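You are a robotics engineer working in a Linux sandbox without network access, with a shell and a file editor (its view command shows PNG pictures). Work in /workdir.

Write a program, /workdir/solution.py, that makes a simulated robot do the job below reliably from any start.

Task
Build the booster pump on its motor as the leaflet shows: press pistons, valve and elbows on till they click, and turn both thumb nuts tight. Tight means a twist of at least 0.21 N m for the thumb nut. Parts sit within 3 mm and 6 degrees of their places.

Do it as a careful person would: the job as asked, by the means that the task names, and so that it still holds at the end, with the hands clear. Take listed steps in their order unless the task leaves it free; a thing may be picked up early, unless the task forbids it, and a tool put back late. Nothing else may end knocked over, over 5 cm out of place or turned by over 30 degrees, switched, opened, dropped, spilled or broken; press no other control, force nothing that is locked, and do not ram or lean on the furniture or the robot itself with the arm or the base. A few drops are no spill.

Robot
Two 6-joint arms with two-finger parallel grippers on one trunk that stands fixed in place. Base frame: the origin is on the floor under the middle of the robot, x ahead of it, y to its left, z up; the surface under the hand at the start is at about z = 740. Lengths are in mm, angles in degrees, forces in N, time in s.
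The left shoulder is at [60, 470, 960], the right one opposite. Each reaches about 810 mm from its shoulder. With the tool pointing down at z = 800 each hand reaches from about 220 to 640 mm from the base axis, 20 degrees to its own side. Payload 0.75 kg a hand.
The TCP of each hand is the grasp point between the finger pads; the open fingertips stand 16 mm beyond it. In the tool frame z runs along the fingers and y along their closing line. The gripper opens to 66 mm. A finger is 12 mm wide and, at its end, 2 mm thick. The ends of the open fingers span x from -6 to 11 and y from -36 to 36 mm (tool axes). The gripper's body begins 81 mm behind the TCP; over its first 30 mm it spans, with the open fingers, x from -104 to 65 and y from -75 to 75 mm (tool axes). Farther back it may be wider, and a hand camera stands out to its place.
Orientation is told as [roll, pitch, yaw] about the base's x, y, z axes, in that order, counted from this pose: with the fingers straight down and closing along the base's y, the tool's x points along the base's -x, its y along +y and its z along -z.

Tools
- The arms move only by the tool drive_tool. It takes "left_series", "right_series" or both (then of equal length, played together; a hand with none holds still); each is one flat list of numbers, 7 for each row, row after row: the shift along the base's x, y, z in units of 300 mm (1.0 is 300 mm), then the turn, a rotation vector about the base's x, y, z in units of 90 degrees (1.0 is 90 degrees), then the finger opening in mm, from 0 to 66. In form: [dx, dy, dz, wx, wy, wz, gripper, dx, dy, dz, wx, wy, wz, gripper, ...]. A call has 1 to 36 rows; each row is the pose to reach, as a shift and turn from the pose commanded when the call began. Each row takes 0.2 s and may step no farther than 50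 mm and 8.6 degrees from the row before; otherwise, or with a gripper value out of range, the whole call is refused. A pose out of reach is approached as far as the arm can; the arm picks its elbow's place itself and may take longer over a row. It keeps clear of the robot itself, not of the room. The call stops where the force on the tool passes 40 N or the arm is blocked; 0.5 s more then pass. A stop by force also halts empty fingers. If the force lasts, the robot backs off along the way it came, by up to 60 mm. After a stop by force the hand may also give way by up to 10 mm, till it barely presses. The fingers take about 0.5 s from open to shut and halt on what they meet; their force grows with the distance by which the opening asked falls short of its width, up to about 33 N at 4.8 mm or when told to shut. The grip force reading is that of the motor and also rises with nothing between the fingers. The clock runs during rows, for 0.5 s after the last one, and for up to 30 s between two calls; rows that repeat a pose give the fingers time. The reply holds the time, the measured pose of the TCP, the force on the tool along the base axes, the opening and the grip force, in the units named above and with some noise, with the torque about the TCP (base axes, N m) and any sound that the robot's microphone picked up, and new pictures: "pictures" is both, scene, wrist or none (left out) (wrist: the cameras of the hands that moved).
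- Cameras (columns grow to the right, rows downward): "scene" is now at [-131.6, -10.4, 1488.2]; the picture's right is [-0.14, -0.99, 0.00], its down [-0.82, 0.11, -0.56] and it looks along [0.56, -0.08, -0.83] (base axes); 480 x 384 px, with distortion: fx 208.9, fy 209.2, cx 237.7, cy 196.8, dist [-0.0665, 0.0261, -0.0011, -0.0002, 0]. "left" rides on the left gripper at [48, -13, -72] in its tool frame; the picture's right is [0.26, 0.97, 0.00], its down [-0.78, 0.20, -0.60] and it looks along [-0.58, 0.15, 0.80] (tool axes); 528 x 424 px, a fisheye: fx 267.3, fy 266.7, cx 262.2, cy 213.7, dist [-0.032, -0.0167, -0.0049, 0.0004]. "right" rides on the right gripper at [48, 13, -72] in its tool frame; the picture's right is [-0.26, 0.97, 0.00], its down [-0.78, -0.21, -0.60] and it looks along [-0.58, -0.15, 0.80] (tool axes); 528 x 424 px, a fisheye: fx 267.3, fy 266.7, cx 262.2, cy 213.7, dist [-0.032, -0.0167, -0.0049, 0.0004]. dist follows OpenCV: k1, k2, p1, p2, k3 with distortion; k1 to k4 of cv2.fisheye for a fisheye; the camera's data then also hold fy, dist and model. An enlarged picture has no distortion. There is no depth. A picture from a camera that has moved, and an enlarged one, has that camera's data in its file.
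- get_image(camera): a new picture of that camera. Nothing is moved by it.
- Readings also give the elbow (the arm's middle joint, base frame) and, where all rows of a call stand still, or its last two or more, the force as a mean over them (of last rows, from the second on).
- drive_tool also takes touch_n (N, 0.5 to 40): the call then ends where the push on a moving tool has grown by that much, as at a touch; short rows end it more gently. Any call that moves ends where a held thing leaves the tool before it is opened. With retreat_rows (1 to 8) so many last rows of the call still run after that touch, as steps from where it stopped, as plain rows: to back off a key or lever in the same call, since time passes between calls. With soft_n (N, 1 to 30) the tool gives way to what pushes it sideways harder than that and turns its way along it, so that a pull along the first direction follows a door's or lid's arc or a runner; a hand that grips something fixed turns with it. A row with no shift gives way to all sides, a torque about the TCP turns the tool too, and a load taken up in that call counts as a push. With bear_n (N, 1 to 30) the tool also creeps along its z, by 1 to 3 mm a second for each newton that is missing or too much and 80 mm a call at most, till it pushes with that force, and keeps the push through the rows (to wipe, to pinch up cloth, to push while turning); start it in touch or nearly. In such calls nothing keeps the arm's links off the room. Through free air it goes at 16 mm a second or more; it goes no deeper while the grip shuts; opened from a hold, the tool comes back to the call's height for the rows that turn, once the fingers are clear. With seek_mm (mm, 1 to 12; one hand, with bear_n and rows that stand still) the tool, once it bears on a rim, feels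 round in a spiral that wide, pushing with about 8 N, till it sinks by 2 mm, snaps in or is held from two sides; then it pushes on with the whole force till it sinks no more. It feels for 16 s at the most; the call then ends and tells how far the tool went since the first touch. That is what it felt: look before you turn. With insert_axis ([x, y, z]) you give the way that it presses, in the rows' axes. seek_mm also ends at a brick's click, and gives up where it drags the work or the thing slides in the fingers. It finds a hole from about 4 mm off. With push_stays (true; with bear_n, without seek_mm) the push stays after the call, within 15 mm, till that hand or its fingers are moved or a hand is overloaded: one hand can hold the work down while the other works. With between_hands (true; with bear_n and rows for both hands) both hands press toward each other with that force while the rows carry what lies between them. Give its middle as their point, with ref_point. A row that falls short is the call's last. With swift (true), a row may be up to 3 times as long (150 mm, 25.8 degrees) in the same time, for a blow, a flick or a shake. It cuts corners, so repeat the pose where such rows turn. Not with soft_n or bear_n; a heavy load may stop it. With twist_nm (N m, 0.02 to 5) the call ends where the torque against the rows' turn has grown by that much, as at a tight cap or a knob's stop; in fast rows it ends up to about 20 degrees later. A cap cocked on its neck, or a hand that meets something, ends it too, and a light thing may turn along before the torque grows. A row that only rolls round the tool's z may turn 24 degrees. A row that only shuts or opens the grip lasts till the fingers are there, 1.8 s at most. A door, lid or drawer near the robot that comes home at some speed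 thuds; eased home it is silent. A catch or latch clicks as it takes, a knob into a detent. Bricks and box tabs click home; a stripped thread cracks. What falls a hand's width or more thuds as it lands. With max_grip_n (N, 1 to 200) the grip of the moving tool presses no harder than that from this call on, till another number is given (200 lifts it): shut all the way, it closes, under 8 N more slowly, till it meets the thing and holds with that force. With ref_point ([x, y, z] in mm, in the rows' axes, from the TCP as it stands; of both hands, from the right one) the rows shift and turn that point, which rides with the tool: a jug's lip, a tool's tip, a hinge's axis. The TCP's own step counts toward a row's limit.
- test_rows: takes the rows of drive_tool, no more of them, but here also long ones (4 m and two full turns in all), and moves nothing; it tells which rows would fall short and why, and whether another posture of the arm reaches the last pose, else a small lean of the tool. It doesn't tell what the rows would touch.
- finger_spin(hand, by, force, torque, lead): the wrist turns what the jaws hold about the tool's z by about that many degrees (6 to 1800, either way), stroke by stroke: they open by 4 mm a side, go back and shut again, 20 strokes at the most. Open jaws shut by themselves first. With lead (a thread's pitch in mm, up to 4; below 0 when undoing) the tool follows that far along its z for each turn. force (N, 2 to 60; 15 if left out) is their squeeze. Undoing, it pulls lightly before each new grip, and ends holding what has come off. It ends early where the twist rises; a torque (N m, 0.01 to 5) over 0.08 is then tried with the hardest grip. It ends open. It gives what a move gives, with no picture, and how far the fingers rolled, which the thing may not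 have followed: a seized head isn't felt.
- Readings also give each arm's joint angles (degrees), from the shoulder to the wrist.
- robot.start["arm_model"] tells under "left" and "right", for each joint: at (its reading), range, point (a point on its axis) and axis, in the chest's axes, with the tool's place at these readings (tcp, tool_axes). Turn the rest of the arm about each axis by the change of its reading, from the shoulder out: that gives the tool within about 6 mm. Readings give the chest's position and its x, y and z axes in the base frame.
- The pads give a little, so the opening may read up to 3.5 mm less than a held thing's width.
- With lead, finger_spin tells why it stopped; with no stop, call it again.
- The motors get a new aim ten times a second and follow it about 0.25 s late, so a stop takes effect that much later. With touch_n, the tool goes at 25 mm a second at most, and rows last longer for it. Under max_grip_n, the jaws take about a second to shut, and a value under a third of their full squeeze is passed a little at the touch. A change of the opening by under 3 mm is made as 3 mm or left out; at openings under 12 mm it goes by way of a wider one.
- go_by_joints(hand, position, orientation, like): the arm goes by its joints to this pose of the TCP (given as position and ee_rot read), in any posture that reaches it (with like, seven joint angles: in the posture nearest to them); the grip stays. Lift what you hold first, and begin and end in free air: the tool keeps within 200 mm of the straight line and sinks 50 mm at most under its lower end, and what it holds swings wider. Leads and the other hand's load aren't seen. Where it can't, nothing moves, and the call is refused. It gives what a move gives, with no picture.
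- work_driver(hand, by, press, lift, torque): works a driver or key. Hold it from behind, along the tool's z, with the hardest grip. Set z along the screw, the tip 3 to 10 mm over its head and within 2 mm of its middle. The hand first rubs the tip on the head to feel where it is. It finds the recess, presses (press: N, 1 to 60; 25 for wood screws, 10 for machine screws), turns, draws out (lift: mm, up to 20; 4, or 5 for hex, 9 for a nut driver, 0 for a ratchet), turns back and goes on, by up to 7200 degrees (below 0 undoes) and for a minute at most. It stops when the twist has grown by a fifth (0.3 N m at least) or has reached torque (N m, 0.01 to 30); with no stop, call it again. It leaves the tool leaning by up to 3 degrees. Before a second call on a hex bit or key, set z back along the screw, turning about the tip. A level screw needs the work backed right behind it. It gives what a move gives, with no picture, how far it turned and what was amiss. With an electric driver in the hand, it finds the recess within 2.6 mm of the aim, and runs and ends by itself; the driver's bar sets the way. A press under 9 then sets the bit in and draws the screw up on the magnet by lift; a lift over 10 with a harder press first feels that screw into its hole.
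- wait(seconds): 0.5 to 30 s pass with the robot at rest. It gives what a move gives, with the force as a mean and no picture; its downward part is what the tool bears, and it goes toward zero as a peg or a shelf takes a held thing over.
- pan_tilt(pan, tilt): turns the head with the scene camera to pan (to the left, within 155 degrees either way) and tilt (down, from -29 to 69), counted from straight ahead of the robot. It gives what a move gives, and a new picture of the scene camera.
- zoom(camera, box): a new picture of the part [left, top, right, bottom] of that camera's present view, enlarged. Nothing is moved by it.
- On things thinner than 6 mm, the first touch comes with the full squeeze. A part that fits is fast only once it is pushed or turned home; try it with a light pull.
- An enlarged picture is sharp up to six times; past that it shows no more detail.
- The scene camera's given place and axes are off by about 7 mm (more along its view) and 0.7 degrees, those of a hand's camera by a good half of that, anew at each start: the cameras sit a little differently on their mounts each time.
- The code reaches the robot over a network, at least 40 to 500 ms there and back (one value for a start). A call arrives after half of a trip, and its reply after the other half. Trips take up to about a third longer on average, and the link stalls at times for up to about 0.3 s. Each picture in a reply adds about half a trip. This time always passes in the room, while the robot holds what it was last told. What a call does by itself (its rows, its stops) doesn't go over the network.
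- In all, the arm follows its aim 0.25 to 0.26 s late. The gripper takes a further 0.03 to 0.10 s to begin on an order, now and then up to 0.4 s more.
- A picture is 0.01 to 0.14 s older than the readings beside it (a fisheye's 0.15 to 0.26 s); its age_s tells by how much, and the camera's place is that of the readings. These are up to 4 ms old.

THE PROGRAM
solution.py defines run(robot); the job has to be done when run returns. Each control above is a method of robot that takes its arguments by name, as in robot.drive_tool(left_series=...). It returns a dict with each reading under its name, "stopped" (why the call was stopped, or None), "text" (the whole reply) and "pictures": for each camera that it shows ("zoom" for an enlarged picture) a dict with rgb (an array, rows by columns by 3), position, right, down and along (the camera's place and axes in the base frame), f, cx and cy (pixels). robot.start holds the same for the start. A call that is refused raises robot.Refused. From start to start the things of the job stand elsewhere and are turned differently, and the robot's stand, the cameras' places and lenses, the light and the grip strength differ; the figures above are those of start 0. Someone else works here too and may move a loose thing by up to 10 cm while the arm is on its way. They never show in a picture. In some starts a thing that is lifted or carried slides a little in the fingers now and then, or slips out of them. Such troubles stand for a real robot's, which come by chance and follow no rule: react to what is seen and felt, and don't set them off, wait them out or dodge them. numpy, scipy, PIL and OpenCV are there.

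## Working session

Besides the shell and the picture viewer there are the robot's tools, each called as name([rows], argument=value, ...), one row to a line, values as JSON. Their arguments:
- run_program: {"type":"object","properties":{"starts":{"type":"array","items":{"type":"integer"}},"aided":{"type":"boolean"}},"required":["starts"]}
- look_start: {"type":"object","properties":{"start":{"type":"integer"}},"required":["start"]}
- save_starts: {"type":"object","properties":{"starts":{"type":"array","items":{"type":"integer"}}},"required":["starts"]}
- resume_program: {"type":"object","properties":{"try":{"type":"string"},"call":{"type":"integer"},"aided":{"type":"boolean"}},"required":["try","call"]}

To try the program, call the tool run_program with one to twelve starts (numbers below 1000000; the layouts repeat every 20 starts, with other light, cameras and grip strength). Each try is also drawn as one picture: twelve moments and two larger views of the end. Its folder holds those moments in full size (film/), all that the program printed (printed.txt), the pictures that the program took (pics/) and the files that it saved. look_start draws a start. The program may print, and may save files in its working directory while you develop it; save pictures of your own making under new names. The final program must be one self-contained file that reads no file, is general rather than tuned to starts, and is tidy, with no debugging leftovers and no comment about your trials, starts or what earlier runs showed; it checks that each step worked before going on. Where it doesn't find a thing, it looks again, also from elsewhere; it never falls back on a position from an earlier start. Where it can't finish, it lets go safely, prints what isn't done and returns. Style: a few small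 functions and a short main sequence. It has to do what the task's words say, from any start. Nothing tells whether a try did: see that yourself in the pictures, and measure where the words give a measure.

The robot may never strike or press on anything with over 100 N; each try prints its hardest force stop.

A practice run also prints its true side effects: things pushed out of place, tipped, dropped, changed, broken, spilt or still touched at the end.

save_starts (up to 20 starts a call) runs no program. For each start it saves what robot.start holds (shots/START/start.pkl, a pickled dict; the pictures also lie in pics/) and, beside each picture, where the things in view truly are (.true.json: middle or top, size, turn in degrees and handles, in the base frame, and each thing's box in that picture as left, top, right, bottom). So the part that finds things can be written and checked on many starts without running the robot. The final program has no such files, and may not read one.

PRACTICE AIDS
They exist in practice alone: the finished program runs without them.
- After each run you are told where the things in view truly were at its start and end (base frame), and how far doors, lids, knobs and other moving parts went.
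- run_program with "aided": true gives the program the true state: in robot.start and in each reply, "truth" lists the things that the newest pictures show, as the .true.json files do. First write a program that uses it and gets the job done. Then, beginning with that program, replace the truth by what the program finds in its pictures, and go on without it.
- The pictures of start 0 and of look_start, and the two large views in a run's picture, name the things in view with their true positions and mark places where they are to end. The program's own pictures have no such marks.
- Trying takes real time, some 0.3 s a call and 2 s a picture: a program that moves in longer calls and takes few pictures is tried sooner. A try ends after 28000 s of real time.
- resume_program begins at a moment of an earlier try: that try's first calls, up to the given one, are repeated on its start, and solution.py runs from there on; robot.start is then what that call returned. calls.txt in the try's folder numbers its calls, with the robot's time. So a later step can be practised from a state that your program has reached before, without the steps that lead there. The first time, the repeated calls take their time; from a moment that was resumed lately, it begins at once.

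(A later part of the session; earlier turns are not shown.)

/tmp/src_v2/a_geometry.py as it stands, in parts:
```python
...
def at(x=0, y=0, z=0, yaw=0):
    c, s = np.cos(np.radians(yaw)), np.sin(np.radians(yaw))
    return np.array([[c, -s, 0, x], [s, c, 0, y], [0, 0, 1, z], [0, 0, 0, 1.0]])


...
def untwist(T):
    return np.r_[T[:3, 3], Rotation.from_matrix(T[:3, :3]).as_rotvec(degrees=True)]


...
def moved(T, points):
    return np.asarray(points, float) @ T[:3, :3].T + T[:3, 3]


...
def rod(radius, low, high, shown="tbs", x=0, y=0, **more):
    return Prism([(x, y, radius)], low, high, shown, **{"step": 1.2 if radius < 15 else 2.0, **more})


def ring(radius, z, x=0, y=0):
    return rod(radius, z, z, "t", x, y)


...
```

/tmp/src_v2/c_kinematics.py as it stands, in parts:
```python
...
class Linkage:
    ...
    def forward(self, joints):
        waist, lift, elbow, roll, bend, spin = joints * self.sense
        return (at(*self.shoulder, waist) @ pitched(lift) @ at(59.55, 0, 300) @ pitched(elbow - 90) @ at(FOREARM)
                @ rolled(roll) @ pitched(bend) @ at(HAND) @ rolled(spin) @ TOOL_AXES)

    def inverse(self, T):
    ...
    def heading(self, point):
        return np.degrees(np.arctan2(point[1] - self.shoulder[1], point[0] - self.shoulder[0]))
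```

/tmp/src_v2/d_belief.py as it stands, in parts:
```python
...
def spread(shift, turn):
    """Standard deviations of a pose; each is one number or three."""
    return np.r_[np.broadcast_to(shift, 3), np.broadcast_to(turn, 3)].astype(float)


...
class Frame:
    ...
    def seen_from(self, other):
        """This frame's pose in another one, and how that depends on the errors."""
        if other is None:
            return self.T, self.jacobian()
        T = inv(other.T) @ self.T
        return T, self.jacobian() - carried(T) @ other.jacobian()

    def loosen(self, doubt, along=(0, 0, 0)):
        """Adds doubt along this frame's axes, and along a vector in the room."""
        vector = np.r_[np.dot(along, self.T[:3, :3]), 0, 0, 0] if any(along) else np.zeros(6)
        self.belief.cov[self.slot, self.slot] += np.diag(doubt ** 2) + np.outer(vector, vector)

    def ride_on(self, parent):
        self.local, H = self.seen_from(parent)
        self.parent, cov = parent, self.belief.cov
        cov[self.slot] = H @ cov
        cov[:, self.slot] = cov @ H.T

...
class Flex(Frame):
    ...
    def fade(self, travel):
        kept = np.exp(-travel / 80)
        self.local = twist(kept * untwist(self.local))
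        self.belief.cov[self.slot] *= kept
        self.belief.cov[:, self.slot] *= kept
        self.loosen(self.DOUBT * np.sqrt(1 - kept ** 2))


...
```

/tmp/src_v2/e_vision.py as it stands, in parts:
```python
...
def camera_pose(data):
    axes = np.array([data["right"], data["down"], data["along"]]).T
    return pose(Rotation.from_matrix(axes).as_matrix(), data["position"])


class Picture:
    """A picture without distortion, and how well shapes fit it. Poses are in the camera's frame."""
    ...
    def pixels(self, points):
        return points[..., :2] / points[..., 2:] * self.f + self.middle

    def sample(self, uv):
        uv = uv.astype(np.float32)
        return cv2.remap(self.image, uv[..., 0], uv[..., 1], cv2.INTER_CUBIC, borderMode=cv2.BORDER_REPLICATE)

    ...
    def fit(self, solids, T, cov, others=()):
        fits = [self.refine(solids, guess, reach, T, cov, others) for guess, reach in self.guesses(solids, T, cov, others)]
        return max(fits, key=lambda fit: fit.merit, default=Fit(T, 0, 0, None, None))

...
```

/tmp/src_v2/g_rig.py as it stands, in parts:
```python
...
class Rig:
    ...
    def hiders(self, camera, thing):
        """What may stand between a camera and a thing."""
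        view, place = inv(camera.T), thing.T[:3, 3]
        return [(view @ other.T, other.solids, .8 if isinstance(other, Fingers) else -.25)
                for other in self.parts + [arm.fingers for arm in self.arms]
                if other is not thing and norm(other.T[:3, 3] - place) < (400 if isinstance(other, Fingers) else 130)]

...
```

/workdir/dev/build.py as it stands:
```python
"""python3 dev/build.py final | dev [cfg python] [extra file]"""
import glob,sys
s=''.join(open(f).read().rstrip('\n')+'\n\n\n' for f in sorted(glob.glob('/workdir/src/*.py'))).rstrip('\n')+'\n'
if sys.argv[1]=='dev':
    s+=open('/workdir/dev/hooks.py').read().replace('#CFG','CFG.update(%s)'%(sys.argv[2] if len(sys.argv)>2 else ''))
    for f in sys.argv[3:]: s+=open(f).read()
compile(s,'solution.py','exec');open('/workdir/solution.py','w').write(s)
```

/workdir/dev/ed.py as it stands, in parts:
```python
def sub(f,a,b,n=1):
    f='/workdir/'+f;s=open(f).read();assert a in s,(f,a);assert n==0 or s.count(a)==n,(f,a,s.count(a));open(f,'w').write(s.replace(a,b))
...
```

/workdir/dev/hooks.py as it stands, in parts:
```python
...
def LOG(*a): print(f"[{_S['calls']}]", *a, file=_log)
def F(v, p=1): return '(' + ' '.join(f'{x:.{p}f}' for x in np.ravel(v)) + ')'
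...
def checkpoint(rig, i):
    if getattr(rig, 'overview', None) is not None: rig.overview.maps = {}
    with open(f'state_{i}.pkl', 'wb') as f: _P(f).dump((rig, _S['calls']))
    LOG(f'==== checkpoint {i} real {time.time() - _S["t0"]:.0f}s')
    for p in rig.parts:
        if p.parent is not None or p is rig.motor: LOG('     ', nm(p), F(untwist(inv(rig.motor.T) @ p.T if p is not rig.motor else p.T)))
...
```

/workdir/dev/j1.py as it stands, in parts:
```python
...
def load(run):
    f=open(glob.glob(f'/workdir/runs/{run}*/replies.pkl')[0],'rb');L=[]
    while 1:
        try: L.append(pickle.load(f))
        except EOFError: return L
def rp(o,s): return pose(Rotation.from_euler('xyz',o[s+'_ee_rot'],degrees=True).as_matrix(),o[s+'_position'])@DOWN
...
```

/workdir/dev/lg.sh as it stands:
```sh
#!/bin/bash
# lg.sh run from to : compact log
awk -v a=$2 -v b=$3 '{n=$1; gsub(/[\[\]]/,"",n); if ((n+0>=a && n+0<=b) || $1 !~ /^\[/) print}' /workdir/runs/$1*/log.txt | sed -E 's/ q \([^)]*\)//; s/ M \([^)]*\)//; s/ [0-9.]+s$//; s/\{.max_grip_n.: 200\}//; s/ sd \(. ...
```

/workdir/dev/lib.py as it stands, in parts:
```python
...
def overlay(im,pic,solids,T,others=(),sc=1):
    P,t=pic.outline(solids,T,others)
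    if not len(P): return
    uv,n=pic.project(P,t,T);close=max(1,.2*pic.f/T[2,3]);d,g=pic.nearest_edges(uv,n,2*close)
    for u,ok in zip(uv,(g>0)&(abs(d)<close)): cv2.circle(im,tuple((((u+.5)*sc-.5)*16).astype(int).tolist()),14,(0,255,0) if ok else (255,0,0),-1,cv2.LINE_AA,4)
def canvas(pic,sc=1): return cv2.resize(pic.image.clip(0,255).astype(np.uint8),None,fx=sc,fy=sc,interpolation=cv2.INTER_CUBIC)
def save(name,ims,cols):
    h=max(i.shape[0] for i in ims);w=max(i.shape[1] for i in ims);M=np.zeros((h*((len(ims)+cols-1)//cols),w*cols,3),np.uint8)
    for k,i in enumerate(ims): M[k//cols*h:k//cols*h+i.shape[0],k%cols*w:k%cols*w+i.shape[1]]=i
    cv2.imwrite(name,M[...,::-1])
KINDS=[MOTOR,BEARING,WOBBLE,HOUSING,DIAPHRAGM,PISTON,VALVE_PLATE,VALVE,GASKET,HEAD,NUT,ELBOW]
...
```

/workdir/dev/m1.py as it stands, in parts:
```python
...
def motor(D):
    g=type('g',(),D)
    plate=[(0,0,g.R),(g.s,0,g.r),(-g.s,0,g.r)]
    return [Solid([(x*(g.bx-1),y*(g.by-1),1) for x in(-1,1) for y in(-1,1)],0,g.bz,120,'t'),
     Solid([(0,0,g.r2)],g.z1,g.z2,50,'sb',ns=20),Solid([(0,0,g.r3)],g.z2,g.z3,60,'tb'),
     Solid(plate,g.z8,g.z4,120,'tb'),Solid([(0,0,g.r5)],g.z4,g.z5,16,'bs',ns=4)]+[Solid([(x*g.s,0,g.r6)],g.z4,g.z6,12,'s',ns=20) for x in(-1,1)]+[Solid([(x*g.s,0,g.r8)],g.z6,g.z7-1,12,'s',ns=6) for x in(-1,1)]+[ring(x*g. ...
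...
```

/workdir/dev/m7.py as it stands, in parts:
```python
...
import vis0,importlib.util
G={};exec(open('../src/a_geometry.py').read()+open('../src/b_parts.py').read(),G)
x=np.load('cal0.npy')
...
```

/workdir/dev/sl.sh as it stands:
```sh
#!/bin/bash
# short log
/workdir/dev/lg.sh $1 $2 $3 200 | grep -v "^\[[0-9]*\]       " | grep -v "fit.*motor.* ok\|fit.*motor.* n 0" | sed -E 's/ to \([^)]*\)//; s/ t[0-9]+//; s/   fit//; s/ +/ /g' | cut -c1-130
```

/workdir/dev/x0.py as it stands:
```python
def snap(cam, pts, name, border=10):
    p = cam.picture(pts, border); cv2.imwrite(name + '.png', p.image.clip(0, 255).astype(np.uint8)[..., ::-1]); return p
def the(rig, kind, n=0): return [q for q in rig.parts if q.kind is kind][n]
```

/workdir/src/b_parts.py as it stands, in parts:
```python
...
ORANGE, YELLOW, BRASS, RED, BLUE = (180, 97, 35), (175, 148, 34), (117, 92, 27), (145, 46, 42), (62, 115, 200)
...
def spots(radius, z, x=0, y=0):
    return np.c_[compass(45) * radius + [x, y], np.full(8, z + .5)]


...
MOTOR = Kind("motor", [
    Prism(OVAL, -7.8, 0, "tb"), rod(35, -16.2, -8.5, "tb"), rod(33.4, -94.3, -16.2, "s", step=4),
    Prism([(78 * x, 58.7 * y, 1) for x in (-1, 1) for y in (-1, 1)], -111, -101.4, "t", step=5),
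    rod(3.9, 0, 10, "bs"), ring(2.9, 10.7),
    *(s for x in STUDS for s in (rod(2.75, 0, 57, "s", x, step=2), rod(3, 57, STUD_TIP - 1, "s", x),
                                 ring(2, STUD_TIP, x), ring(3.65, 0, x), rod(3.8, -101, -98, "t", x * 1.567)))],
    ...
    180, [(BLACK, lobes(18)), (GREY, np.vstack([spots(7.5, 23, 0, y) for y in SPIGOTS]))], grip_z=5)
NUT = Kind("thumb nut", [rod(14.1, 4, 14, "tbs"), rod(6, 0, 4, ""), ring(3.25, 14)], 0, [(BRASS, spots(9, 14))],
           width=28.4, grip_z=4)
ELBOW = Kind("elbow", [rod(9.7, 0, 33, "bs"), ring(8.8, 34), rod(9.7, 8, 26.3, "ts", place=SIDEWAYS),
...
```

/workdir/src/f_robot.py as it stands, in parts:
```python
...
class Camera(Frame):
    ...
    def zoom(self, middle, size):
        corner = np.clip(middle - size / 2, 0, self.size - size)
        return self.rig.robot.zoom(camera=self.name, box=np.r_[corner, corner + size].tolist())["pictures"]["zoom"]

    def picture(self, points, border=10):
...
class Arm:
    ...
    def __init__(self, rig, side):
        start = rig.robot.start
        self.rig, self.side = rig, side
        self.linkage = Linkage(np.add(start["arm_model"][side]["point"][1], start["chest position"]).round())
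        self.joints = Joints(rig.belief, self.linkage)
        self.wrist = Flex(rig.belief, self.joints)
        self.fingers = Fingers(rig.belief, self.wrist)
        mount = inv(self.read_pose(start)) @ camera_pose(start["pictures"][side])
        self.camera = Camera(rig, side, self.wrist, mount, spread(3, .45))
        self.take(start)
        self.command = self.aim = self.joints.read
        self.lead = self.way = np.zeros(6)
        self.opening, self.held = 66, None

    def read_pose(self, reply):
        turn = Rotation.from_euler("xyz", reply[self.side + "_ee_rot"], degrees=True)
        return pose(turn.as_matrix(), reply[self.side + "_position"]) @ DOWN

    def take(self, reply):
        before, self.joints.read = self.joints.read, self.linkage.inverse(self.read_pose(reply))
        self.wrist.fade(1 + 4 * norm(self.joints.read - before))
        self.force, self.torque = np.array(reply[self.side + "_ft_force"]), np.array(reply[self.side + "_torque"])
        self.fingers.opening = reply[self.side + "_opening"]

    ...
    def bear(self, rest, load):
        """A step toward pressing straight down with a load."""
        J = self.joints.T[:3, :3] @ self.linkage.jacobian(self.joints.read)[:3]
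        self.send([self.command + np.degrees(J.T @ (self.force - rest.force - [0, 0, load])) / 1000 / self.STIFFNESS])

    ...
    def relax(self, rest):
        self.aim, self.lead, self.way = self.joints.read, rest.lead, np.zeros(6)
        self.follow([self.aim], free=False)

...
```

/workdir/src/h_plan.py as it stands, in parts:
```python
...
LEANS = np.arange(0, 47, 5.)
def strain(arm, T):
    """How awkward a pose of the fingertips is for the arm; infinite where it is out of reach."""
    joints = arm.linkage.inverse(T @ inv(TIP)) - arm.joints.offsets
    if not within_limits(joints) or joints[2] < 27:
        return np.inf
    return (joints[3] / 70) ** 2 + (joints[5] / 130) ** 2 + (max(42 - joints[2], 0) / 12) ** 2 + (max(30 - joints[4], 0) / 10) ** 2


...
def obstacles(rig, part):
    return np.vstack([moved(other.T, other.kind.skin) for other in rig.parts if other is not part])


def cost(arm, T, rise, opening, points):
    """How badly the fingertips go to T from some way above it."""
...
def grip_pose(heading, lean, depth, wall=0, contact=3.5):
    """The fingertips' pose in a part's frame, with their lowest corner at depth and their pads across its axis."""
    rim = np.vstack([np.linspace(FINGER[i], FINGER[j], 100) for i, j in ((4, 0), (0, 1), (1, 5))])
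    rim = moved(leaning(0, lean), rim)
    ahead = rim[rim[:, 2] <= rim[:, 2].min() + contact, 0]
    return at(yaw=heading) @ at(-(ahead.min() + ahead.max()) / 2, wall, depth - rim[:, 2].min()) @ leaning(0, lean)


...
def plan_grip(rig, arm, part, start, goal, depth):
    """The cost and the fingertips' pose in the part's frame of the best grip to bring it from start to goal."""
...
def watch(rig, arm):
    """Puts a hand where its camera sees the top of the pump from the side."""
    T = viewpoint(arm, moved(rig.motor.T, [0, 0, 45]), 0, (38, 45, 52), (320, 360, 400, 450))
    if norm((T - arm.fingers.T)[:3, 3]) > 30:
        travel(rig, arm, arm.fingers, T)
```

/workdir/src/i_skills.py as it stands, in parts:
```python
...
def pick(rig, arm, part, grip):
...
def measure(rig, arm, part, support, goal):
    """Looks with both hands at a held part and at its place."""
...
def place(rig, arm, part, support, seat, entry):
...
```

View /tmp/m.jpg

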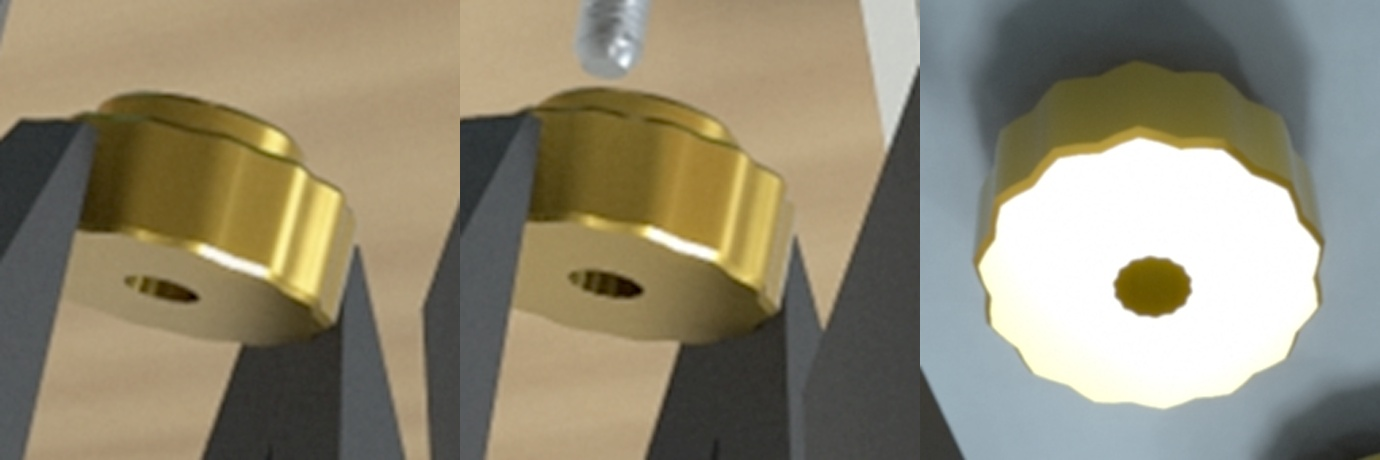

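```bash
cd /workdir && cat >> dev/j1.py <<'EOF'
def zoompic(L,i):
    p=L[i][2]['pictures']['zoom'];return Picture(cv2.imdecode(p['rgb'],1),p['f'],p['cx'],p['cy'])
class _UU(pickle.Unpickler):
    def find_class(s,m,n): return globals()[n] if n in globals() and m not in('numpy','collections') and not m.startswith('numpy') else super().find_class(m,n)
    def persistent_load(s,i):
        if i=='robot': return None
        if i[0]=='C': return globals()[i[1:]]
        k=next(k for k in KINDS if k.name==i[1:]);return k if i[0]=='K' else k.solids
def loadfits(run):
    f=open(glob.glob(f'/workdir/runs/{run}*/fits.pkl')[0],'rb');L=[]
    while 1:
        try: L.append(_UU(f).load())
        except EOFError: return L
def state(run,i): return _UU(open(glob.glob(f'/workdir/runs/{run}*/state_{i}.pkl')[0],'rb')).load()[0]
EOF
cat > /tmp/a.py <<'EOF'
import sys;sys.path.insert(0,'/workdir/dev')
from j1 import *
L=load('030');Fs=[f for f in loadfits('030') if f[1] is NUT]
n,k,T,sh,oth=Fs[1];pic=zoompic(L,n-598)
# radial profile of top face edge
out=[]
for a in np.arange(0,360,2.5):
    d=np.array([np.cos(np.radians(a)),np.sin(np.radians(a))]);r=np.arange(11,16,.02)
    v=pic.sample(pic.pixels(moved(T,np.c_[np.outer(r,d),np.full(len(r),14)]))[None])[0][:,1]
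    out.append(r[np.argmin(np.diff(v))])
out=np.array(out);print(out.reshape(-1,9).max(1),out.reshape(-1,9).min(1),out.mean())
out=[]
for a in np.arange(0,360,2.5):
    d=np.array([np.cos(np.radians(a)),np.sin(np.radians(a))]);r=np.arange(2,5,.02)
    v=pic.sample(pic.pixels(moved(T,np.c_[np.outer(r,d),np.full(len(r),14)]))[None])[0][:,1]
    out.append(r[np.argmax(np.diff(v))])
print(np.mean(out))
rig=state('030',13);print(rig.right.held.local)
EOF
python3 /tmp/a.py
```

```text
[14.2  14.16 14.14 14.24 14.14 14.22 14.18 14.24 14.28 14.22 14.14 14.18 14.2  14.22 14.2  14.2 ] [13.4  13.46 13.5  13.42 13.42 13.4  13.54 13.52 13.46 13.42 13.4  13.46 13.44 13.44 13.56 13.52] 13.82624999999994
3.198611111111112
[[-0.18 -0.96 -0.2   1.69]
 [-0.98  0.18  0.01 -0.29]
 [ 0.03  0.2  -0.98  4.62]
 [ 0.    0.    0.    1.  ]]
```

```bash
cd /workdir && cat > /tmp/a.py <<'EOF'
import sys;sys.path.insert(0,'/workdir/dev')
from j1 import *
L=load('030');Fs=[f for f in loadfits('030') if f[1] is NUT]
rig=state('030',13);part=rig.right.held
def nut(zl=3,rh=11.7,zt=13.4,rt=13.6,hb=.4): return [rod(14.1,zl,zt,"bs"),ring(rt,14),ring(3.15,14),rod(rh,hb,zl,"bs")]
pic=zoompic(L,627-598);T=part.seen_from(rig.left.camera)[0];oth=rig.hiders(rig.left.camera,part)
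cov=np.diag(spread(3,(4,4,.1))**2)
ims=[]
for zl,rh in itertools.product((2.5,3,3.5,4),(11,11.5,12,12.5)):
    f=pic.fit(nut(zl,rh),T,cov,oth);print(zl,rh,round(f.share,2),untwist(inv(T)@f.T))
f=pic.fit(nut(),T,cov,oth)
for n in (615,622):
  p=zoompic(L,n-598)
  r=[]
  for zl,rh in itertools.product((2.5,3,3.5,4),(11,11.5,12,12.5)):
    g=p.fit(nut(zl,rh),f.T@at(z=8),np.diag(spread(6,(3,3,.1))**2),[(at(*(f.T@at(z=8)-f.T)[:3,3])@o[0],o[1],o[2]) for o in oth[-1:]]);r.append(round(g.share,2))
  print(n,np.reshape(r,(4,4)))
  g=p.fit(nut(),f.T@at(z=8),np.diag(spread(6,(3,3,.1))**2));im=canvas(p,3);overlay(im,p,nut(),g.T,(),3);c=((p.pixels(moved(g.T,[0,0,7]))*3).astype(int));ims.append(im[c[1]-230:c[1]+230,c[0]-230:c[0]+230])
n,k,T2,sh,o2=Fs[2];p=zoompic(L,n-598);g=p.fit(nut(),T2,cov,o2);print(g.share,untwist(inv(T2)@g.T));im=canvas(p);overlay(im,p,nut(),g.T,o2);ims.append(im[68:,30:490])
save('/tmp/m.jpg',ims,3)
EOF
python3 /tmp/a.py
```

```text
2.5 11 0.73 [ 2.27 -1.3   6.47  4.46 -1.22  0.  ]
2.5 11.5 0.69 [ 2.63 -2.07  6.12  4.45 -1.31 -0.  ]
2.5 12 0.63 [ 2.17 -1.01  6.6   4.49 -1.37 -0.  ]
2.5 12.5 0.64 [ 1.99 -0.66  6.77  4.45 -1.24  0.  ]
3 11 0.74 [ 2.28 -1.34  6.45  4.43 -1.19  0.  ]
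3 11.5 0.73 [ 2.54 -1.89  6.2   4.45 -1.25  0.  ]
3 12 0.65 [ 2.26 -1.33  6.46  4.41 -1.14  0.  ]
3 12.5 0.64 [ 2.18 -1.15  6.54  4.41 -1.18  0.  ]
3.5 11 0.73 [ 3.94 -5.09  4.73  4.34 -1.21 -0.  ]
3.5 11.5 0.72 [ 3.   -2.94  5.71  4.43 -1.2   0.  ]
3.5 12 0.69 [ 3.55 -4.23  5.12  4.38 -1.16  0.  ]
3.5 12.5 0.65 [ 3.31 -3.67  5.38  4.42 -1.21 -0.  ]
4 11 0.82 [ 2.3  -1.34  6.45  4.45 -1.27  0.  ]
4 11.5 0.77 [ 2.35 -1.49  6.38  4.42 -1.2   0.  ]
4 12 0.78 [ 2.18 -1.02  6.59  4.51 -1.35 -0.  ]
4 12.5 0.77 [ 2.14 -0.92  6.64  4.5  -1.38 -0.  ]
615 [[0.67 0.69 0.72 0.7 ]
 [0.71 0.76 0.72 0.74]
 [0.89 0.88 0.91 0.86]
 [0.82 0.79 0.84 0.87]]
622 [[0.58 0.55 0.48 0.47]
 [0.63 0.56 0.59 0.57]
 [0.66 0.65 0.54 0.46]
 [0.65 0.57 0.59 0.59]]
0.5486725663716814 [ 0.68  2.05 -1.    4.84 -1.28  0.  ]
```

View /tmp/m.jpg

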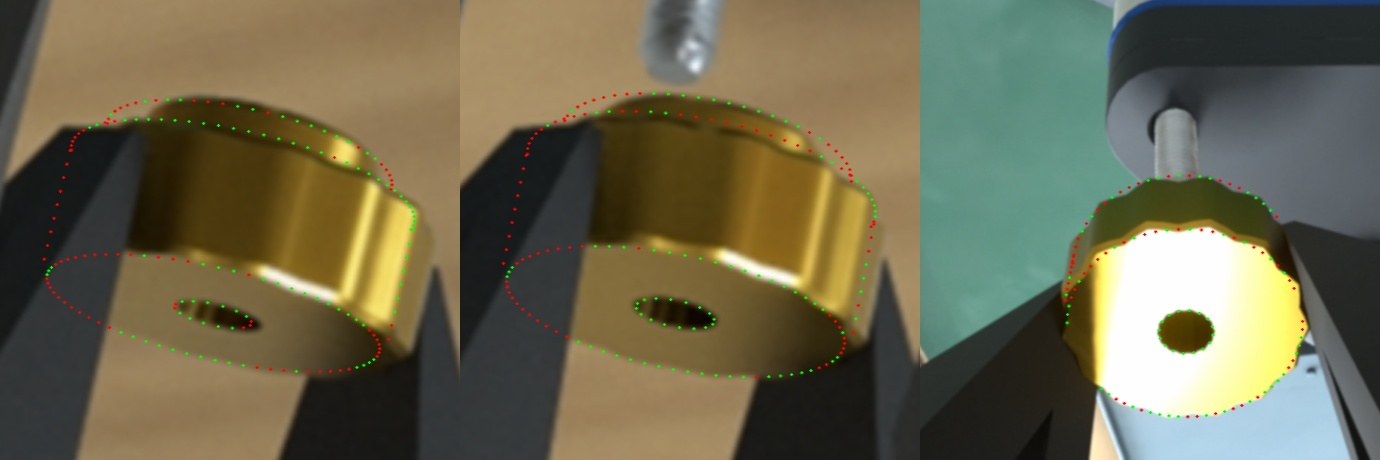

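```bash
cd /workdir && cat > /tmp/a.py <<'EOF'
import sys;sys.path.insert(0,'/workdir/dev')
from j1 import *
L=load('030');rig=state('030',13);lk=rig.right.linkage;print(rig.right.joints.offsets,rig.left.joints.offsets)
for i in range(609,628):
    n,kw,o=L[i-598]
    if 'right_position' in o:
        q=lk.inverse(rp(o,'right'));print(i,n,o['right_joint angles'],q,o['right_position'],(lk.forward(q)-rp(o,'right'))[:3,3])
print(L[625-598][2]['text'])
EOF
python3 /tmp/a.py
```

```text
[-0.95 -0.37  0.21  4.07 -2.05  1.94] [ 0.14  0.09  0.26 -2.21  0.12 -0.  ]
609 drive_tool [14.6, 9.0, 0.0, 131.1, 18.6, 38.6, -86.5] [ 14.57   9.03 131.06  18.65  38.67 -86.51] [347.8, -353.9, 821.1] [0. 0. 0.]
610 drive_tool [47.8, 57.4, 0.0, 16.4, 7.4, 97.7, -52.5] [ 47.8   57.17  16.82   7.41  97.5  -52.54] [445.3, -6.9, 959.1] [ 0.  0. -0.]
611 drive_tool [47.6, 51.4, 0.0, 28.9, 7.5, 92.0, -55.0] [ 47.62  51.36  28.82   7.57  92.06 -54.9 ] [440.8, -13.6, 955.5] [ 0.  0. -0.]
612 drive_tool [47.9, 51.3, 0.0, 29.7, 7.9, 93.9, -54.9] [ 47.93  51.27  29.66   7.88  93.86 -54.79] [431.9, -17.1, 951.2] [ 0.  0. -0.]
613 drive_tool [47.8, 51.3, 0.0, 29.1, 7.7, 92.4, -54.8] [ 47.82  51.37  29.08   7.79  92.47 -54.83] [437.2, -13.3, 953.9] [ 0. -0. -0.]
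616 drive_tool [48.5, 58.8, 0.0, 14.2, 5.5, 101.0, -52.5] [ 48.52  58.52  14.71   5.46 100.67 -52.46] [440.2, -11.7, 954.4] [ 0.  0. -0.]
617 drive_tool [48.5, 59.5, 0.0, 15.4, 5.3, 101.1, -52.8] [ 48.54  59.44  15.46   5.37 101.07 -52.73] [438.2, -14.1, 940.7] [ 0.  0. -0.]
618 drive_tool [48.7, 58.5, 0.0, 13.2, 5.7, 102.6, -52.9] [ 48.66  57.93  14.24   5.73 102.01 -52.87] [436.0, -13.1, 962.6] [ 0.  0. -0.]
619 drive_tool [48.7, 61.6, 0.0, 12.7, 5.1, 103.1, -52.4] [ 48.68  61.46  12.86   5.11 102.95 -52.39] [436.6, -15.3, 933.1] [ 0.  0. -0.]
620 drive_tool [48.7, 60.5, 0.0, 13.1, 5.4, 102.2, -52.4] [ 48.7   59.75  14.52   5.4  101.4  -52.42] [437.4, -12.5, 942.4] [ 0.  0. -0.]
623 drive_tool [48.7, 57.9, 0.0, 17.6, 5.2, 99.8, -52.8] [ 48.64  57.92  17.49   5.31  99.83 -52.69] [437.8, -13.2, 945.9] [ 0.  0. -0.]
624 drive_tool [48.6, 58.7, 0.0, 14.9, 5.2, 101.2, -53.2] [ 48.59  58.92  14.46   5.18 101.45 -53.18] [438.9, -13.6, 951.2] [ 0.  0. -0.]
625 drive_tool [48.6, 60.8, 0.0, 14.6, 5.4, 101.9, -52.8] [ 48.59  60.48  15.27   5.47 101.53 -52.84] [436.5, -14.8, 930.9] [-0. -0. -0.]
clock: 924.2
left_position: [279.7, 152.7, 1046.0]
left_ee_rot: [-2.7, -38.7, -51.6]
left_ft_force: [0.1, -0.4, 0.2]
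left_torque: [0.02, 0.02, 0.01]
left_opening: 12.9
left_grasp_force: 0.1
left_joint angles: [55.0, -17.3, 0.0, 119.4, 1.0, 39.2, 1.9]
left_elbow: [41.0, 496.9, 1264.0]
right_position: [436.5, -14.8, 930.9]
right_ee_rot: [1.0, -5.9, 102.6]
right_ft_force: [1.5, 2.7, -0.5]
right_torque: [-0.08, 0.04, -0.02]
right_opening: 26.2
right_grasp_force: 32.7
right_joint angles: [48.6, 60.8, 0.0, 14.6, 5.4, 101.9, -52.8]
right_elbow: [251.9, -251.9, 1053.9]
right joints allow a turn about the tool's z of: [220.0, -120.0]
chest position: [-0.0, 0.1, 959.9]
chest axes: [[1.0, 0.0, 0.0], [0.0, 1.0, 0.0], [0.0, 0.0, 1.0]]
head pan, tilt: [-7.9, 55.6]
stops so far: 1, the hardest at 49 N
```

```bash
cd /workdir && cat > /tmp/a.py <<'EOF'
import sys;sys.path.insert(0,'/workdir/dev')
from j1 import *
L=load('030');rig=state('030',13);arm=rig.right;part=arm.held
nut=[rod(14.1,3.7,13.4,"bs"),ring(13.6,14),ring(3.15,14),rod(11.4,.4,3.7,"bs")]
for n,m in ((615,613),(622,620),(627,625)):
    o=L[m-598][2];arm.joints.read=arm.linkage.inverse(rp(o,'right'))
    for cam,nn in ((rig.left.camera,n),(arm.camera,n-1)):
        p=zoompic(L,nn-598);T=part.seen_from(cam)[0];cov=np.diag(spread(3,(3,3,.1))**2)
        pr=L[nn-598][2]['pictures']['zoom'];
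        f=p.fit(nut,T,cov,rig.hiders(cam,part));d=untwist(inv(T)@f.T);d[:3]=part.T[:3,:3]@d[:3]
        T=arm.fingers.seen_from(cam)[0];g=p.fit(arm.fingers.solids,T,np.diag(spread(3,1)**2),[(f.T,nut,0)]);e=untwist(inv(T)@g.T);e[:3]=arm.fingers.T[:3,:3]@e[:3]
        print(nn,cam.name,round(f.share,2),d,'sight',(part.T-cam.T)[:3,3].round(),'fingers',round(g.share,2),e, L[nn-598][2].get('right_position'),o['right_position'])
EOF
python3 /tmp/a.py
```

```text
615 left 0.66 [ 2.27 -2.76 -0.72  3.98 -0.26 -0.  ] sight [ 220. -223. -132.] fingers 0.74 [ 1.22 -1.62  0.17 -0.44 -1.85  0.29] None [437.2, -13.3, 953.9]
614 right 0.56 [ 0.22  0.6   0.06  2.61 -1.98  0.  ] sight [  6.  66. -77.] fingers 0.95 [ 0.08  1.01 -1.38  0.22  0.05  0.17] None [437.2, -13.3, 953.9]
622 left 0.67 [ 4.69  0.03  2.69  4.19 -0.67 -0.  ] sight [ 220. -224. -144.] fingers 0.69 [ 3.52  1.15  3.52 -0.21 -2.08  0.24] None [437.4, -12.5, 942.4]
621 right 0.54 [-0.03  0.14  0.82  2.51 -1.22  0.  ] sight [  6.  60. -81.] fingers 0.94 [ 0.08  0.89 -1.32  0.24  0.05  0.13] None [437.4, -12.5, 942.4]
627 left 0.78 [ 4.11 -1.71  5.58  4.37 -1.15  0.  ] sight [ 219. -226. -156.] fingers 0.67 [ 4.07 -1.81  5.37  0.2  -2.39  0.15] None [436.5, -14.8, 930.9]
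626 right 0.56 [ 0.23  0.59  0.32  2.41 -1.98 -0.  ] sight [  4.  59. -82.] fingers 0.96 [ 0.08  0.95 -1.45  0.3   0.04  0.12] None [436.5, -14.8, 930.9]
```

```bash
cd /workdir && cat > /tmp/a.py <<'EOF'
import sys;sys.path.insert(0,'/workdir/dev')
from j1 import *
L=load('030');rig=state('030',13)
for n,m in ((602,601),(604,603),(614,613),(621,620),(626,625)):
    o=L[m-598][2];pr=L[n-598][2]['pictures']['zoom'];print(n,untwist(inv(rp(o,'right'))@camera_pose(pr)),pr.get('age_s'),[k for k in L[n-598][2]])
for n in (615,622,627):
    p=zoompic(L,n-598);T=rig.motor.seen_from(rig.left.camera)[0];f=p.fit(MOTOR.solids,T,np.diag(spread(2,.01)**2),rig.hiders(rig.left.camera,rig.motor));print(n,f.share,untwist(inv(T)@f.T),L[n-598][2]['pictures']['zoom']['position'])
EOF
python3 /tmp/a.py
```

```text
602 [ 49.34  12.83 -72.7  -25.82 -33.32 100.85] 0.202 ['stopped', 'text', '4.71 times; it has an f, cx and cy of its own', 'pictures']
604 [ 48.56  12.29 -72.55 -25.8  -33.36 100.8 ] 0.225 ['stopped', 'text', '3.00 times; it has an f, cx and cy of its own', 'pictures']
614 [ 49.04  12.55 -72.98 -25.71 -33.51 100.9 ] 0.216 ['stopped', 'text', '2.93 times; it has an f, cx and cy of its own', 'pictures']
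621 [ 47.99  12.37 -76.28 -25.77 -34.13 100.47] 0.212 ['stopped', 'text', '3.26 times; it has an f, cx and cy of its own', 'pictures']
626 [ 47.39  12.27 -80.8  -25.82 -35.   100.18] 0.211 ['stopped', 'text', '3.64 times; it has an f, cx and cy of its own', 'pictures']
615 0.8888888888888888 [-0.16  0.13  0.35  0.    0.    0.  ] [ 221.2  211.7 1073.4]
622 0.9696969696969697 [-0.01  0.03  0.04 -0.    0.    0.  ] [ 221.1  211.7 1073.5]
627 0.9736842105263158 [-0.21  0.08  0.15  0.    0.    0.  ] [ 221.1  211.7 1073.6]
```

```bash
cd /workdir
cd dev && python3 - <<'EOF'
from ed import *
sub('src/b_parts.py','[rod(14.1, 4, 14, "tbs"), rod(6, 0, 4, ""), ring(3.25, 14)], 0, [(BRASS, spots(9, 14))],','[rod(14.1, 3.7, 13.4, "bs"), rod(11.4, 0, 3.7, "bs"), ring(13.6, 14), ring(3.15, 14)],\n           0, [(BRASS, spots(9, 14))],')
sub('src/b_parts.py','spots(9, 14))],\n           width=28.4, grip_z=4)','spots(9, 14))], width=28.4, grip_z=4)')
sub('src/h_plan.py','joints[2] < 27','joints[2] < 33')
sub('src/h_plan.py','(max(42 - joints[2], 0) / 12) ** 2','(max(52 - joints[2], 0) / 10) ** 2')
sub('src/f_robot.py','''        return self.rig.robot.zoom(camera=self.name, box=np.r_[corner, corner + size].tolist())["pictures"]["zoom"]
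''','''        tile = self.rig.robot.zoom(camera=self.name, box=np.r_[corner, corner + size].tolist())["pictures"]["zoom"]
        for arm in self.rig.arms:
            if arm.camera is self:
                arm.stands_at(camera_pose(tile) @ inv(arm.mount))
        return tile
''')
sub('src/f_robot.py','''        mount = inv(self.read_pose(start)) @ camera_pose(start["pictures"][side])
        self.camera = Camera(rig, side, self.wrist, mount, spread(3, .45))''','''        self.mount = inv(self.read_pose(start)) @ camera_pose(start["pictures"][side])
        self.camera = Camera(rig, side, self.wrist, self.mount, spread(3, .45))''')
sub('src/f_robot.py','''    def take(self, reply):
        before, self.joints.read = self.joints.read, self.linkage.inverse(self.read_pose(reply))
        self.wrist.fade(1 + 4 * norm(self.joints.read - before))
''','''    def stands_at(self, T):
        before, self.joints.read = self.joints.read, self.linkage.inverse(T)
        self.wrist.fade(.5 + 4 * norm(self.joints.read - before))

    def take(self, reply):
        self.stands_at(self.read_pose(reply))
''')
EOF
cat > /tmp/a.py <<'EOF'
import sys;sys.path.insert(0,'/workdir/dev')
from j1 import *
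for run in ('009','012','028'):
    L=load(run);st=pickle.load(open('/workdir/shots/0/start.pkl','rb'))
    M={s:inv(rp(st,s))@camera_pose(st['pictures'][s]) for s in ('left','right')}
    last=None;D=[]
    for n,kw,o in L:
        if 'left_position' in o: last=o
        elif n=='zoom' and kw['camera']!='scene':
            s=kw['camera'];D.append(untwist(inv(rp(last,s))@camera_pose(o['pictures']['zoom'])@inv(M[s])))
    D=np.array(D);print(run,len(D),np.median(D,0),D.std(0),np.percentile(norm(D[:,:3],axis=1),[25,50,75,90,100]))
print(untwist(M['left']),untwist(M['right']),st['pictures']['left']['right'])
EOF
python3 /tmp/a.py
```

```text
009 31 [ 0.09  0.19 -0.01  0.04 -0.02  0.02] [0.35 0.34 0.39 0.06 0.06 0.06] [0.35 0.55 0.76 1.13 1.38]
012 35 [-0.02  0.26  0.02  0.03 -0.03  0.03] [0.49 0.23 0.67 0.12 0.09 0.06] [0.4  0.51 0.92 1.21 3.49]
028 21 [ 0.05  0.22  0.07  0.03 -0.02  0.02] [0.37 0.28 0.36 0.06 0.05 0.06] [0.34 0.45 0.81 1.03 1.2 ]
[ 47.55 -13.29 -73.47 -31.19 -23.9   72.5 ] [ 48.06  12.38 -72.52 -25.65 -33.25 100.79] [-0.25  0.97  0.02]
```

```bash
cd /workdir && cat > dev/x1.py <<'EOF'
def sweep(rig, arm, nut, centre, lean):
    grip, points = grip_pose(0, lean, 5), obstacles(rig, nut)
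    headings = arm.linkage.heading(centre) + np.arange(150, -151, -10)
    free = [cost(arm, at(*centre, h) @ grip, 13, 42, points) < 9 for h in headings]
    return max(([h for h, _ in run] for ok, run in itertools.groupby(zip(headings, free), key=lambda each: each[1]) if ok), key=len, default=[])
def extra(rig):
    arm=rig.right;part=the(rig,NUT);support=rig.motor;seat=at(42,0,58);entry=15.5
    total,grip=plan_grip(rig,arm,part,part.T,support.T@seat,4)
    watch(rig,rig.left);pick(rig,arm,part,grip)
    goal,rest=place(rig,arm,part,support,at(42,0,58+10),5.5)
    LOG('sunk',F((part.T-goal(-10))[:3,3]))
    measure(rig,arm,part,support,goal(-10));LOG('after look',F((part.T-goal(-10))[:3,3]))
    for want in (6,10): arm.bear(rest,want)
    measure(rig,arm,part,support,goal(-10));LOG('after push',F((part.T-goal(-10))[:3,3]))
    arm.relax(rest)
    arm.grip(42);arm.held=None;part.ride_on(support);part.loosen(spread(1,3))
    measure(rig,arm,part,support,goal(-10));LOG('after release',F(untwist(part.local)))
    for a in rig.arms:
        for lean in LEANS: LOG(a.side,lean,len(sweep(rig,a,part,(support.T@seat)[:3,3],lean)))
    checkpoint(rig,13)
EOF
python3 dev/build.py dev "stop=12,resume=('029_start0',12)" dev/x0.py dev/x1.py
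```

```text
(no output)
```

```bash
cd /workdir && cat >> dev/x1.py <<'EOF'
def pre(rig):
    st=pickle.load(open('/workdir/shots/0/start.pkl','rb'))
    for a in rig.arms: a.mount=inv(a.read_pose(st))@camera_pose(st['pictures'][a.side])
EOF
python3 dev/build.py dev "stop=12,resume=('029_start0',12)" dev/x0.py dev/x1.py
```

```text
(no output)
```

resume_program(try="029_start0", call=598)

```text
start 0: the program ran to its end; ended at 940 s after 43 calls; force stops 0; side effects: none; picture: runs/031_start0/film.png
truly, at the start (base frame, mm): pump motor middle [400.0, 9.0, 832.0], turned -31.0 degrees; cam bearing middle [345.0, -252.0, 750.0], turned 2.0 degrees; wobble plate middle [484.0, -285.0, 752.0], turned 2.0 degrees; drive housing middle [312.0, 335.0, 754.0], turned 1.0 degrees; diaphragm middle [314.0, 231.0, 756.0], turned 1.0 degrees; valve plate middle [438.0, 337.0, 754.0], turned 1.0 degrees; head gasket middle [440.0, 233.0, 753.0], turned 1.0 degrees; pump head middle [452.0, -212.0, 762.0], turned 2.0 degrees; piston middle [293.0, -202.0, 749.0], turned -88.0 degrees; piston middle [295.0, -254.0, 749.0], turned -88.0 degrees; piston middle [297.0, -306.0, 749.0], turned -88.0 degrees; piston middle [299.0, -358.0, 749.0], turned -88.0 degrees; outlet valve middle [343.0, -200.0, 750.0], turned -88.0 degrees; thumb nut middle [347.0, -304.0, 751.0], turned 92.0 degrees; pump elbow middle [410.0, -293.0, 761.0], turned -88.0 degrees; thumb nut middle [349.0, -356.0, 751.0], turned 92.0 degrees
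truly, at the end (base frame, mm): pump motor middle [400.0, 9.0, 832.0], turned -31.0 degrees; drive housing middle [400.0, 9.0, 862.0], turned -31.0 degrees; diaphragm middle [400.0, 9.0, 876.0], turned -31.0 degrees; valve plate middle [400.0, 9.0, 885.0], turned -31.0 degrees; head gasket middle [401.0, 9.0, 892.0], turned -31.0 degrees; pump head middle [400.0, 9.0, 911.0], turned -31.0 degrees; thumb nut middle [347.0, -304.0, 751.0], turned 92.0 degrees; pump elbow middle [410.0, -293.0, 761.0], turned -88.0 degrees; thumb nut middle [436.0, -13.0, 924.0], turned 52.0 degrees; pump elbow middle [442.0, -350.0, 761.0], turned -88.0 degrees; pump leaflet middle [683.0, 62.0, 873.0], turned -92.0 degrees; pump fittings tray middle [394.0, -277.0, 748.0], turned -88.0 degrees; pump plate tray middle [374.0, 286.0, 748.0], turned -89.0 degrees
```

```bash
cd /workdir && dev/sl.sh 031 598 700 | grep -v "^\[[0-9]*\] --" | tail -72 | awk '/\] (left|right) [0-9]/{printf "%s%s:%s ",substr($2,1,1),$3,$4;next}1'
```

```text
[598] ==== checkpoint 12 real
[598] plan right thumb nut 3.1 lean 20
[599] R Fingers err (1.2 2.4 9.1) rot (0.8 -0.3 0.2) F (-3.5 -6.8 -2.6) g 36.9 
[601] R Fingers err (-22.4 -8.6 5.1) rot (0.3 -0.0 -4.6) F (2.8 1.4 -1.2) g 36.9 
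[602] p602 right thumb nut ok sh 0.53 me 0.53 n 141 d (-0.4 -0.6 0.2 -0.0 0.0 0.0)
[603] R Fingers err (-2.6 -1.8 -1.2) rot (-0.2 0.1 0.1) F (-2.4 -0.8 1.4) g 36.9 
[604] p604 right thumb nut ok sh 0.54 me 0.54 n 148 d (0.5 0.3 -0.1 -0.0 -0.0 0.0)
[604] p604 right Fingers ok sh 0.89 me 0.88 n 114 d (0.0 0.2 -0.1 -0.0 0.0 -0.0)
[605] R Fingers err (-0.7 -0.6 2.1) rot (0.1 -0.3 -0.4) F (-1.5 0.3 2.0) g 36.9 
[606] R Fingers err (-0.5 0.3 -1.2) rot (-0.0 -0.1 0.1) F (-2.1 -0.2 1.3) g 36.9 
[607] R tips (355.1 -349.7 749.8) F (-0.4 -0.1 0.1) g 27.7 
[608] R thumb nut err (-0.2 1.0 -0.3) rot (0.4 0.0 0.2) F (-0.3 0.2 -3.7) g 27.7 
[609] R thumb nut err (1.2 -1.1 -0.7) rot (-0.3 0.2 -0.5) F (0.3 0.0 -3.0) g 27.7 
[611] R thumb nut err (5.3 6.6 -9.8) rot (-0.4 -1.2 -0.1) F (0.5 -0.6 0.4) g 27.7 
[612] R thumb nut err (-1.2 1.3 -8.0) rot (-0.7 0.0 0.2) F (4.6 6.3 0.3) g 27.7 
[613] R thumb nut err (-0.3 -1.8 -2.7) rot (-0.8 -0.3 0.1) F (1.4 1.5 -2.5) g 27.7 
[615] p614 right thumb nut ok sh 0.54 me 0.53 n 137 d (1.6 1.0 -0.2 0.3 -0.0 0.0)
[615] p615 left thumb nut BAD sh 0.43 me 0.42 n 94 d (-0.1 -0.3 1.1 -0.1 -0.0 0.0)
[616] R thumb nut err (-0.3 -0.1 1.4) rot (0.3 -0.1 -0.1) F (1.9 2.4 0.3) g 27.7 
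[618] p617 right thumb nut ok sh 0.61 me 0.61 n 136 d (0.3 0.1 -0.3 -0.0 -0.1 0.0)
[618] p618 left thumb nut BAD sh 0.40 me 0.39 n 96 d (-0.6 -0.6 1.1 -0.2 0.0 -0.0)
[619] R thumb nut err (0.0 0.6 4.1) rot (0.3 -0.2 -0.0) F (1.0 1.5 0.4) g 27.7 
[620] R thumb nut err (0.2 0.2 1.0) rot (0.2 -0.4 -0.0) F (0.5 0.2 -0.7) g 27.7 
[621] R thumb nut err (0.4 -0.3 3.0) rot (0.1 -0.4 -0.1) F (1.1 0.8 0.3) g 27.7 
[622] R thumb nut err (0.2 -0.7 1.7) rot (0.0 -0.3 0.0) F (1.6 1.2 1.2) g 27.7 
[623] R thumb nut err (-1.1 -0.0 -0.4) rot (0.1 0.2 -0.0) F (-2.9 -3.5 -1.1) g 27.7 
[624] R thumb nut err (-0.2 -0.5 0.2) rot (0.1 -0.1 -0.0) F (0.2 0.5 1.6) g 27.7 
[625] R thumb nut err (0.3 0.3 1.3) rot (0.2 -0.2 -0.0) F (0.8 0.3 0.5) g 27.7 
[626] R thumb nut err (0.5 0.2 1.2) rot (0.1 -0.3 -0.1) F (-2.3 -3.3 0.5) g 27.7 
[627] R thumb nut err (1.0 0.3 1.7) rot (0.0 -0.1 -0.1) F (-0.9 -1.8 1.6) g 27.7 
[628] R thumb nut err (0.9 0.0 1.8) rot (-0.0 -0.1 -0.1) F (2.6 2.3 1.9) g 27.7 
[629] R thumb nut err (0.9 0.0 2.0) rot (0.2 0.1 0.1) F (3.7 4.9 3.9) g 27.7 
[630] R thumb nut err (0.7 0.0 -1.5) rot (-0.2 0.4 0.1) F (1.8 1.4 2.4) g 27.7 
[631] R thumb nut err (0.4 -0.2 -1.4) rot (-0.1 0.3 -0.3) F (7.6 8.1 0.0) g 27.7 
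[631] sunk (0.4 -0.2 6.6)
[633] p632 right thumb nut ok sh 0.51 me 0.51 n 137 d (0.0 0.1 0.1 0.1 -0.0 -0.0)
[633] p633 left thumb nut BAD sh 0.39 me 0.39 n 89 d (-0.2 -0.5 0.6 -0.0 -0.0 -0.0)
[633] after look (0.3 -0.6 6.9)
[634] R tips (440.5 -5.5 921.3) F (-0.2 -2.6 3.5) g 27.7 
[635] R tips (440.7 -5.4 921.2) F (-1.0 -3.0 10.6) g 27.7 
[637] p636 right thumb nut ok sh 0.52 me 0.51 n 137 d (0.1 0.1 0.1 -0.0 -0.0 -0.0)
[637] p637 left thumb nut BAD sh 0.41 me 0.41 n 96 d (0.0 -0.0 0.3 -0.1 0.0 -0.0)
[637] after push (1.1 0.2 6.6)
[638] R tips (440.5 -5.5 921.2) F (1.7 2.5 2.8) g 27.7 
[639] R tips (440.6 -5.8 920.7) F (2.7 3.7 1.8) g 41.8 
[641] p640 right thumb nut ok sh 0.55 me 0.55 n 155 d (0.4 0.3 0.5 0.5 -0.2 -0.2)
[641] p641 left thumb nut ok sh 0.54 me 0.53 n 61 d (-1.0 -1.0 0.5 -0.0 0.2 -0.1)
[641] after release (42.5 0.1 64.8 0.8 -0.0 -11.0)
l0.0:0 l5.0:0 l10.0:0 l15.0:7 l20.0:11 l25.0:11 l30.0:13 l35.0:13 l40.0:15 l45.0:15 r0.0:0 r5.0:0 r10.0:3 r15.0:11 r20.0:13 r25.0:13 r30.0:15 r35.0:15 r40.0:15 r45.0:15 [641] ==== checkpoint 13 real
```

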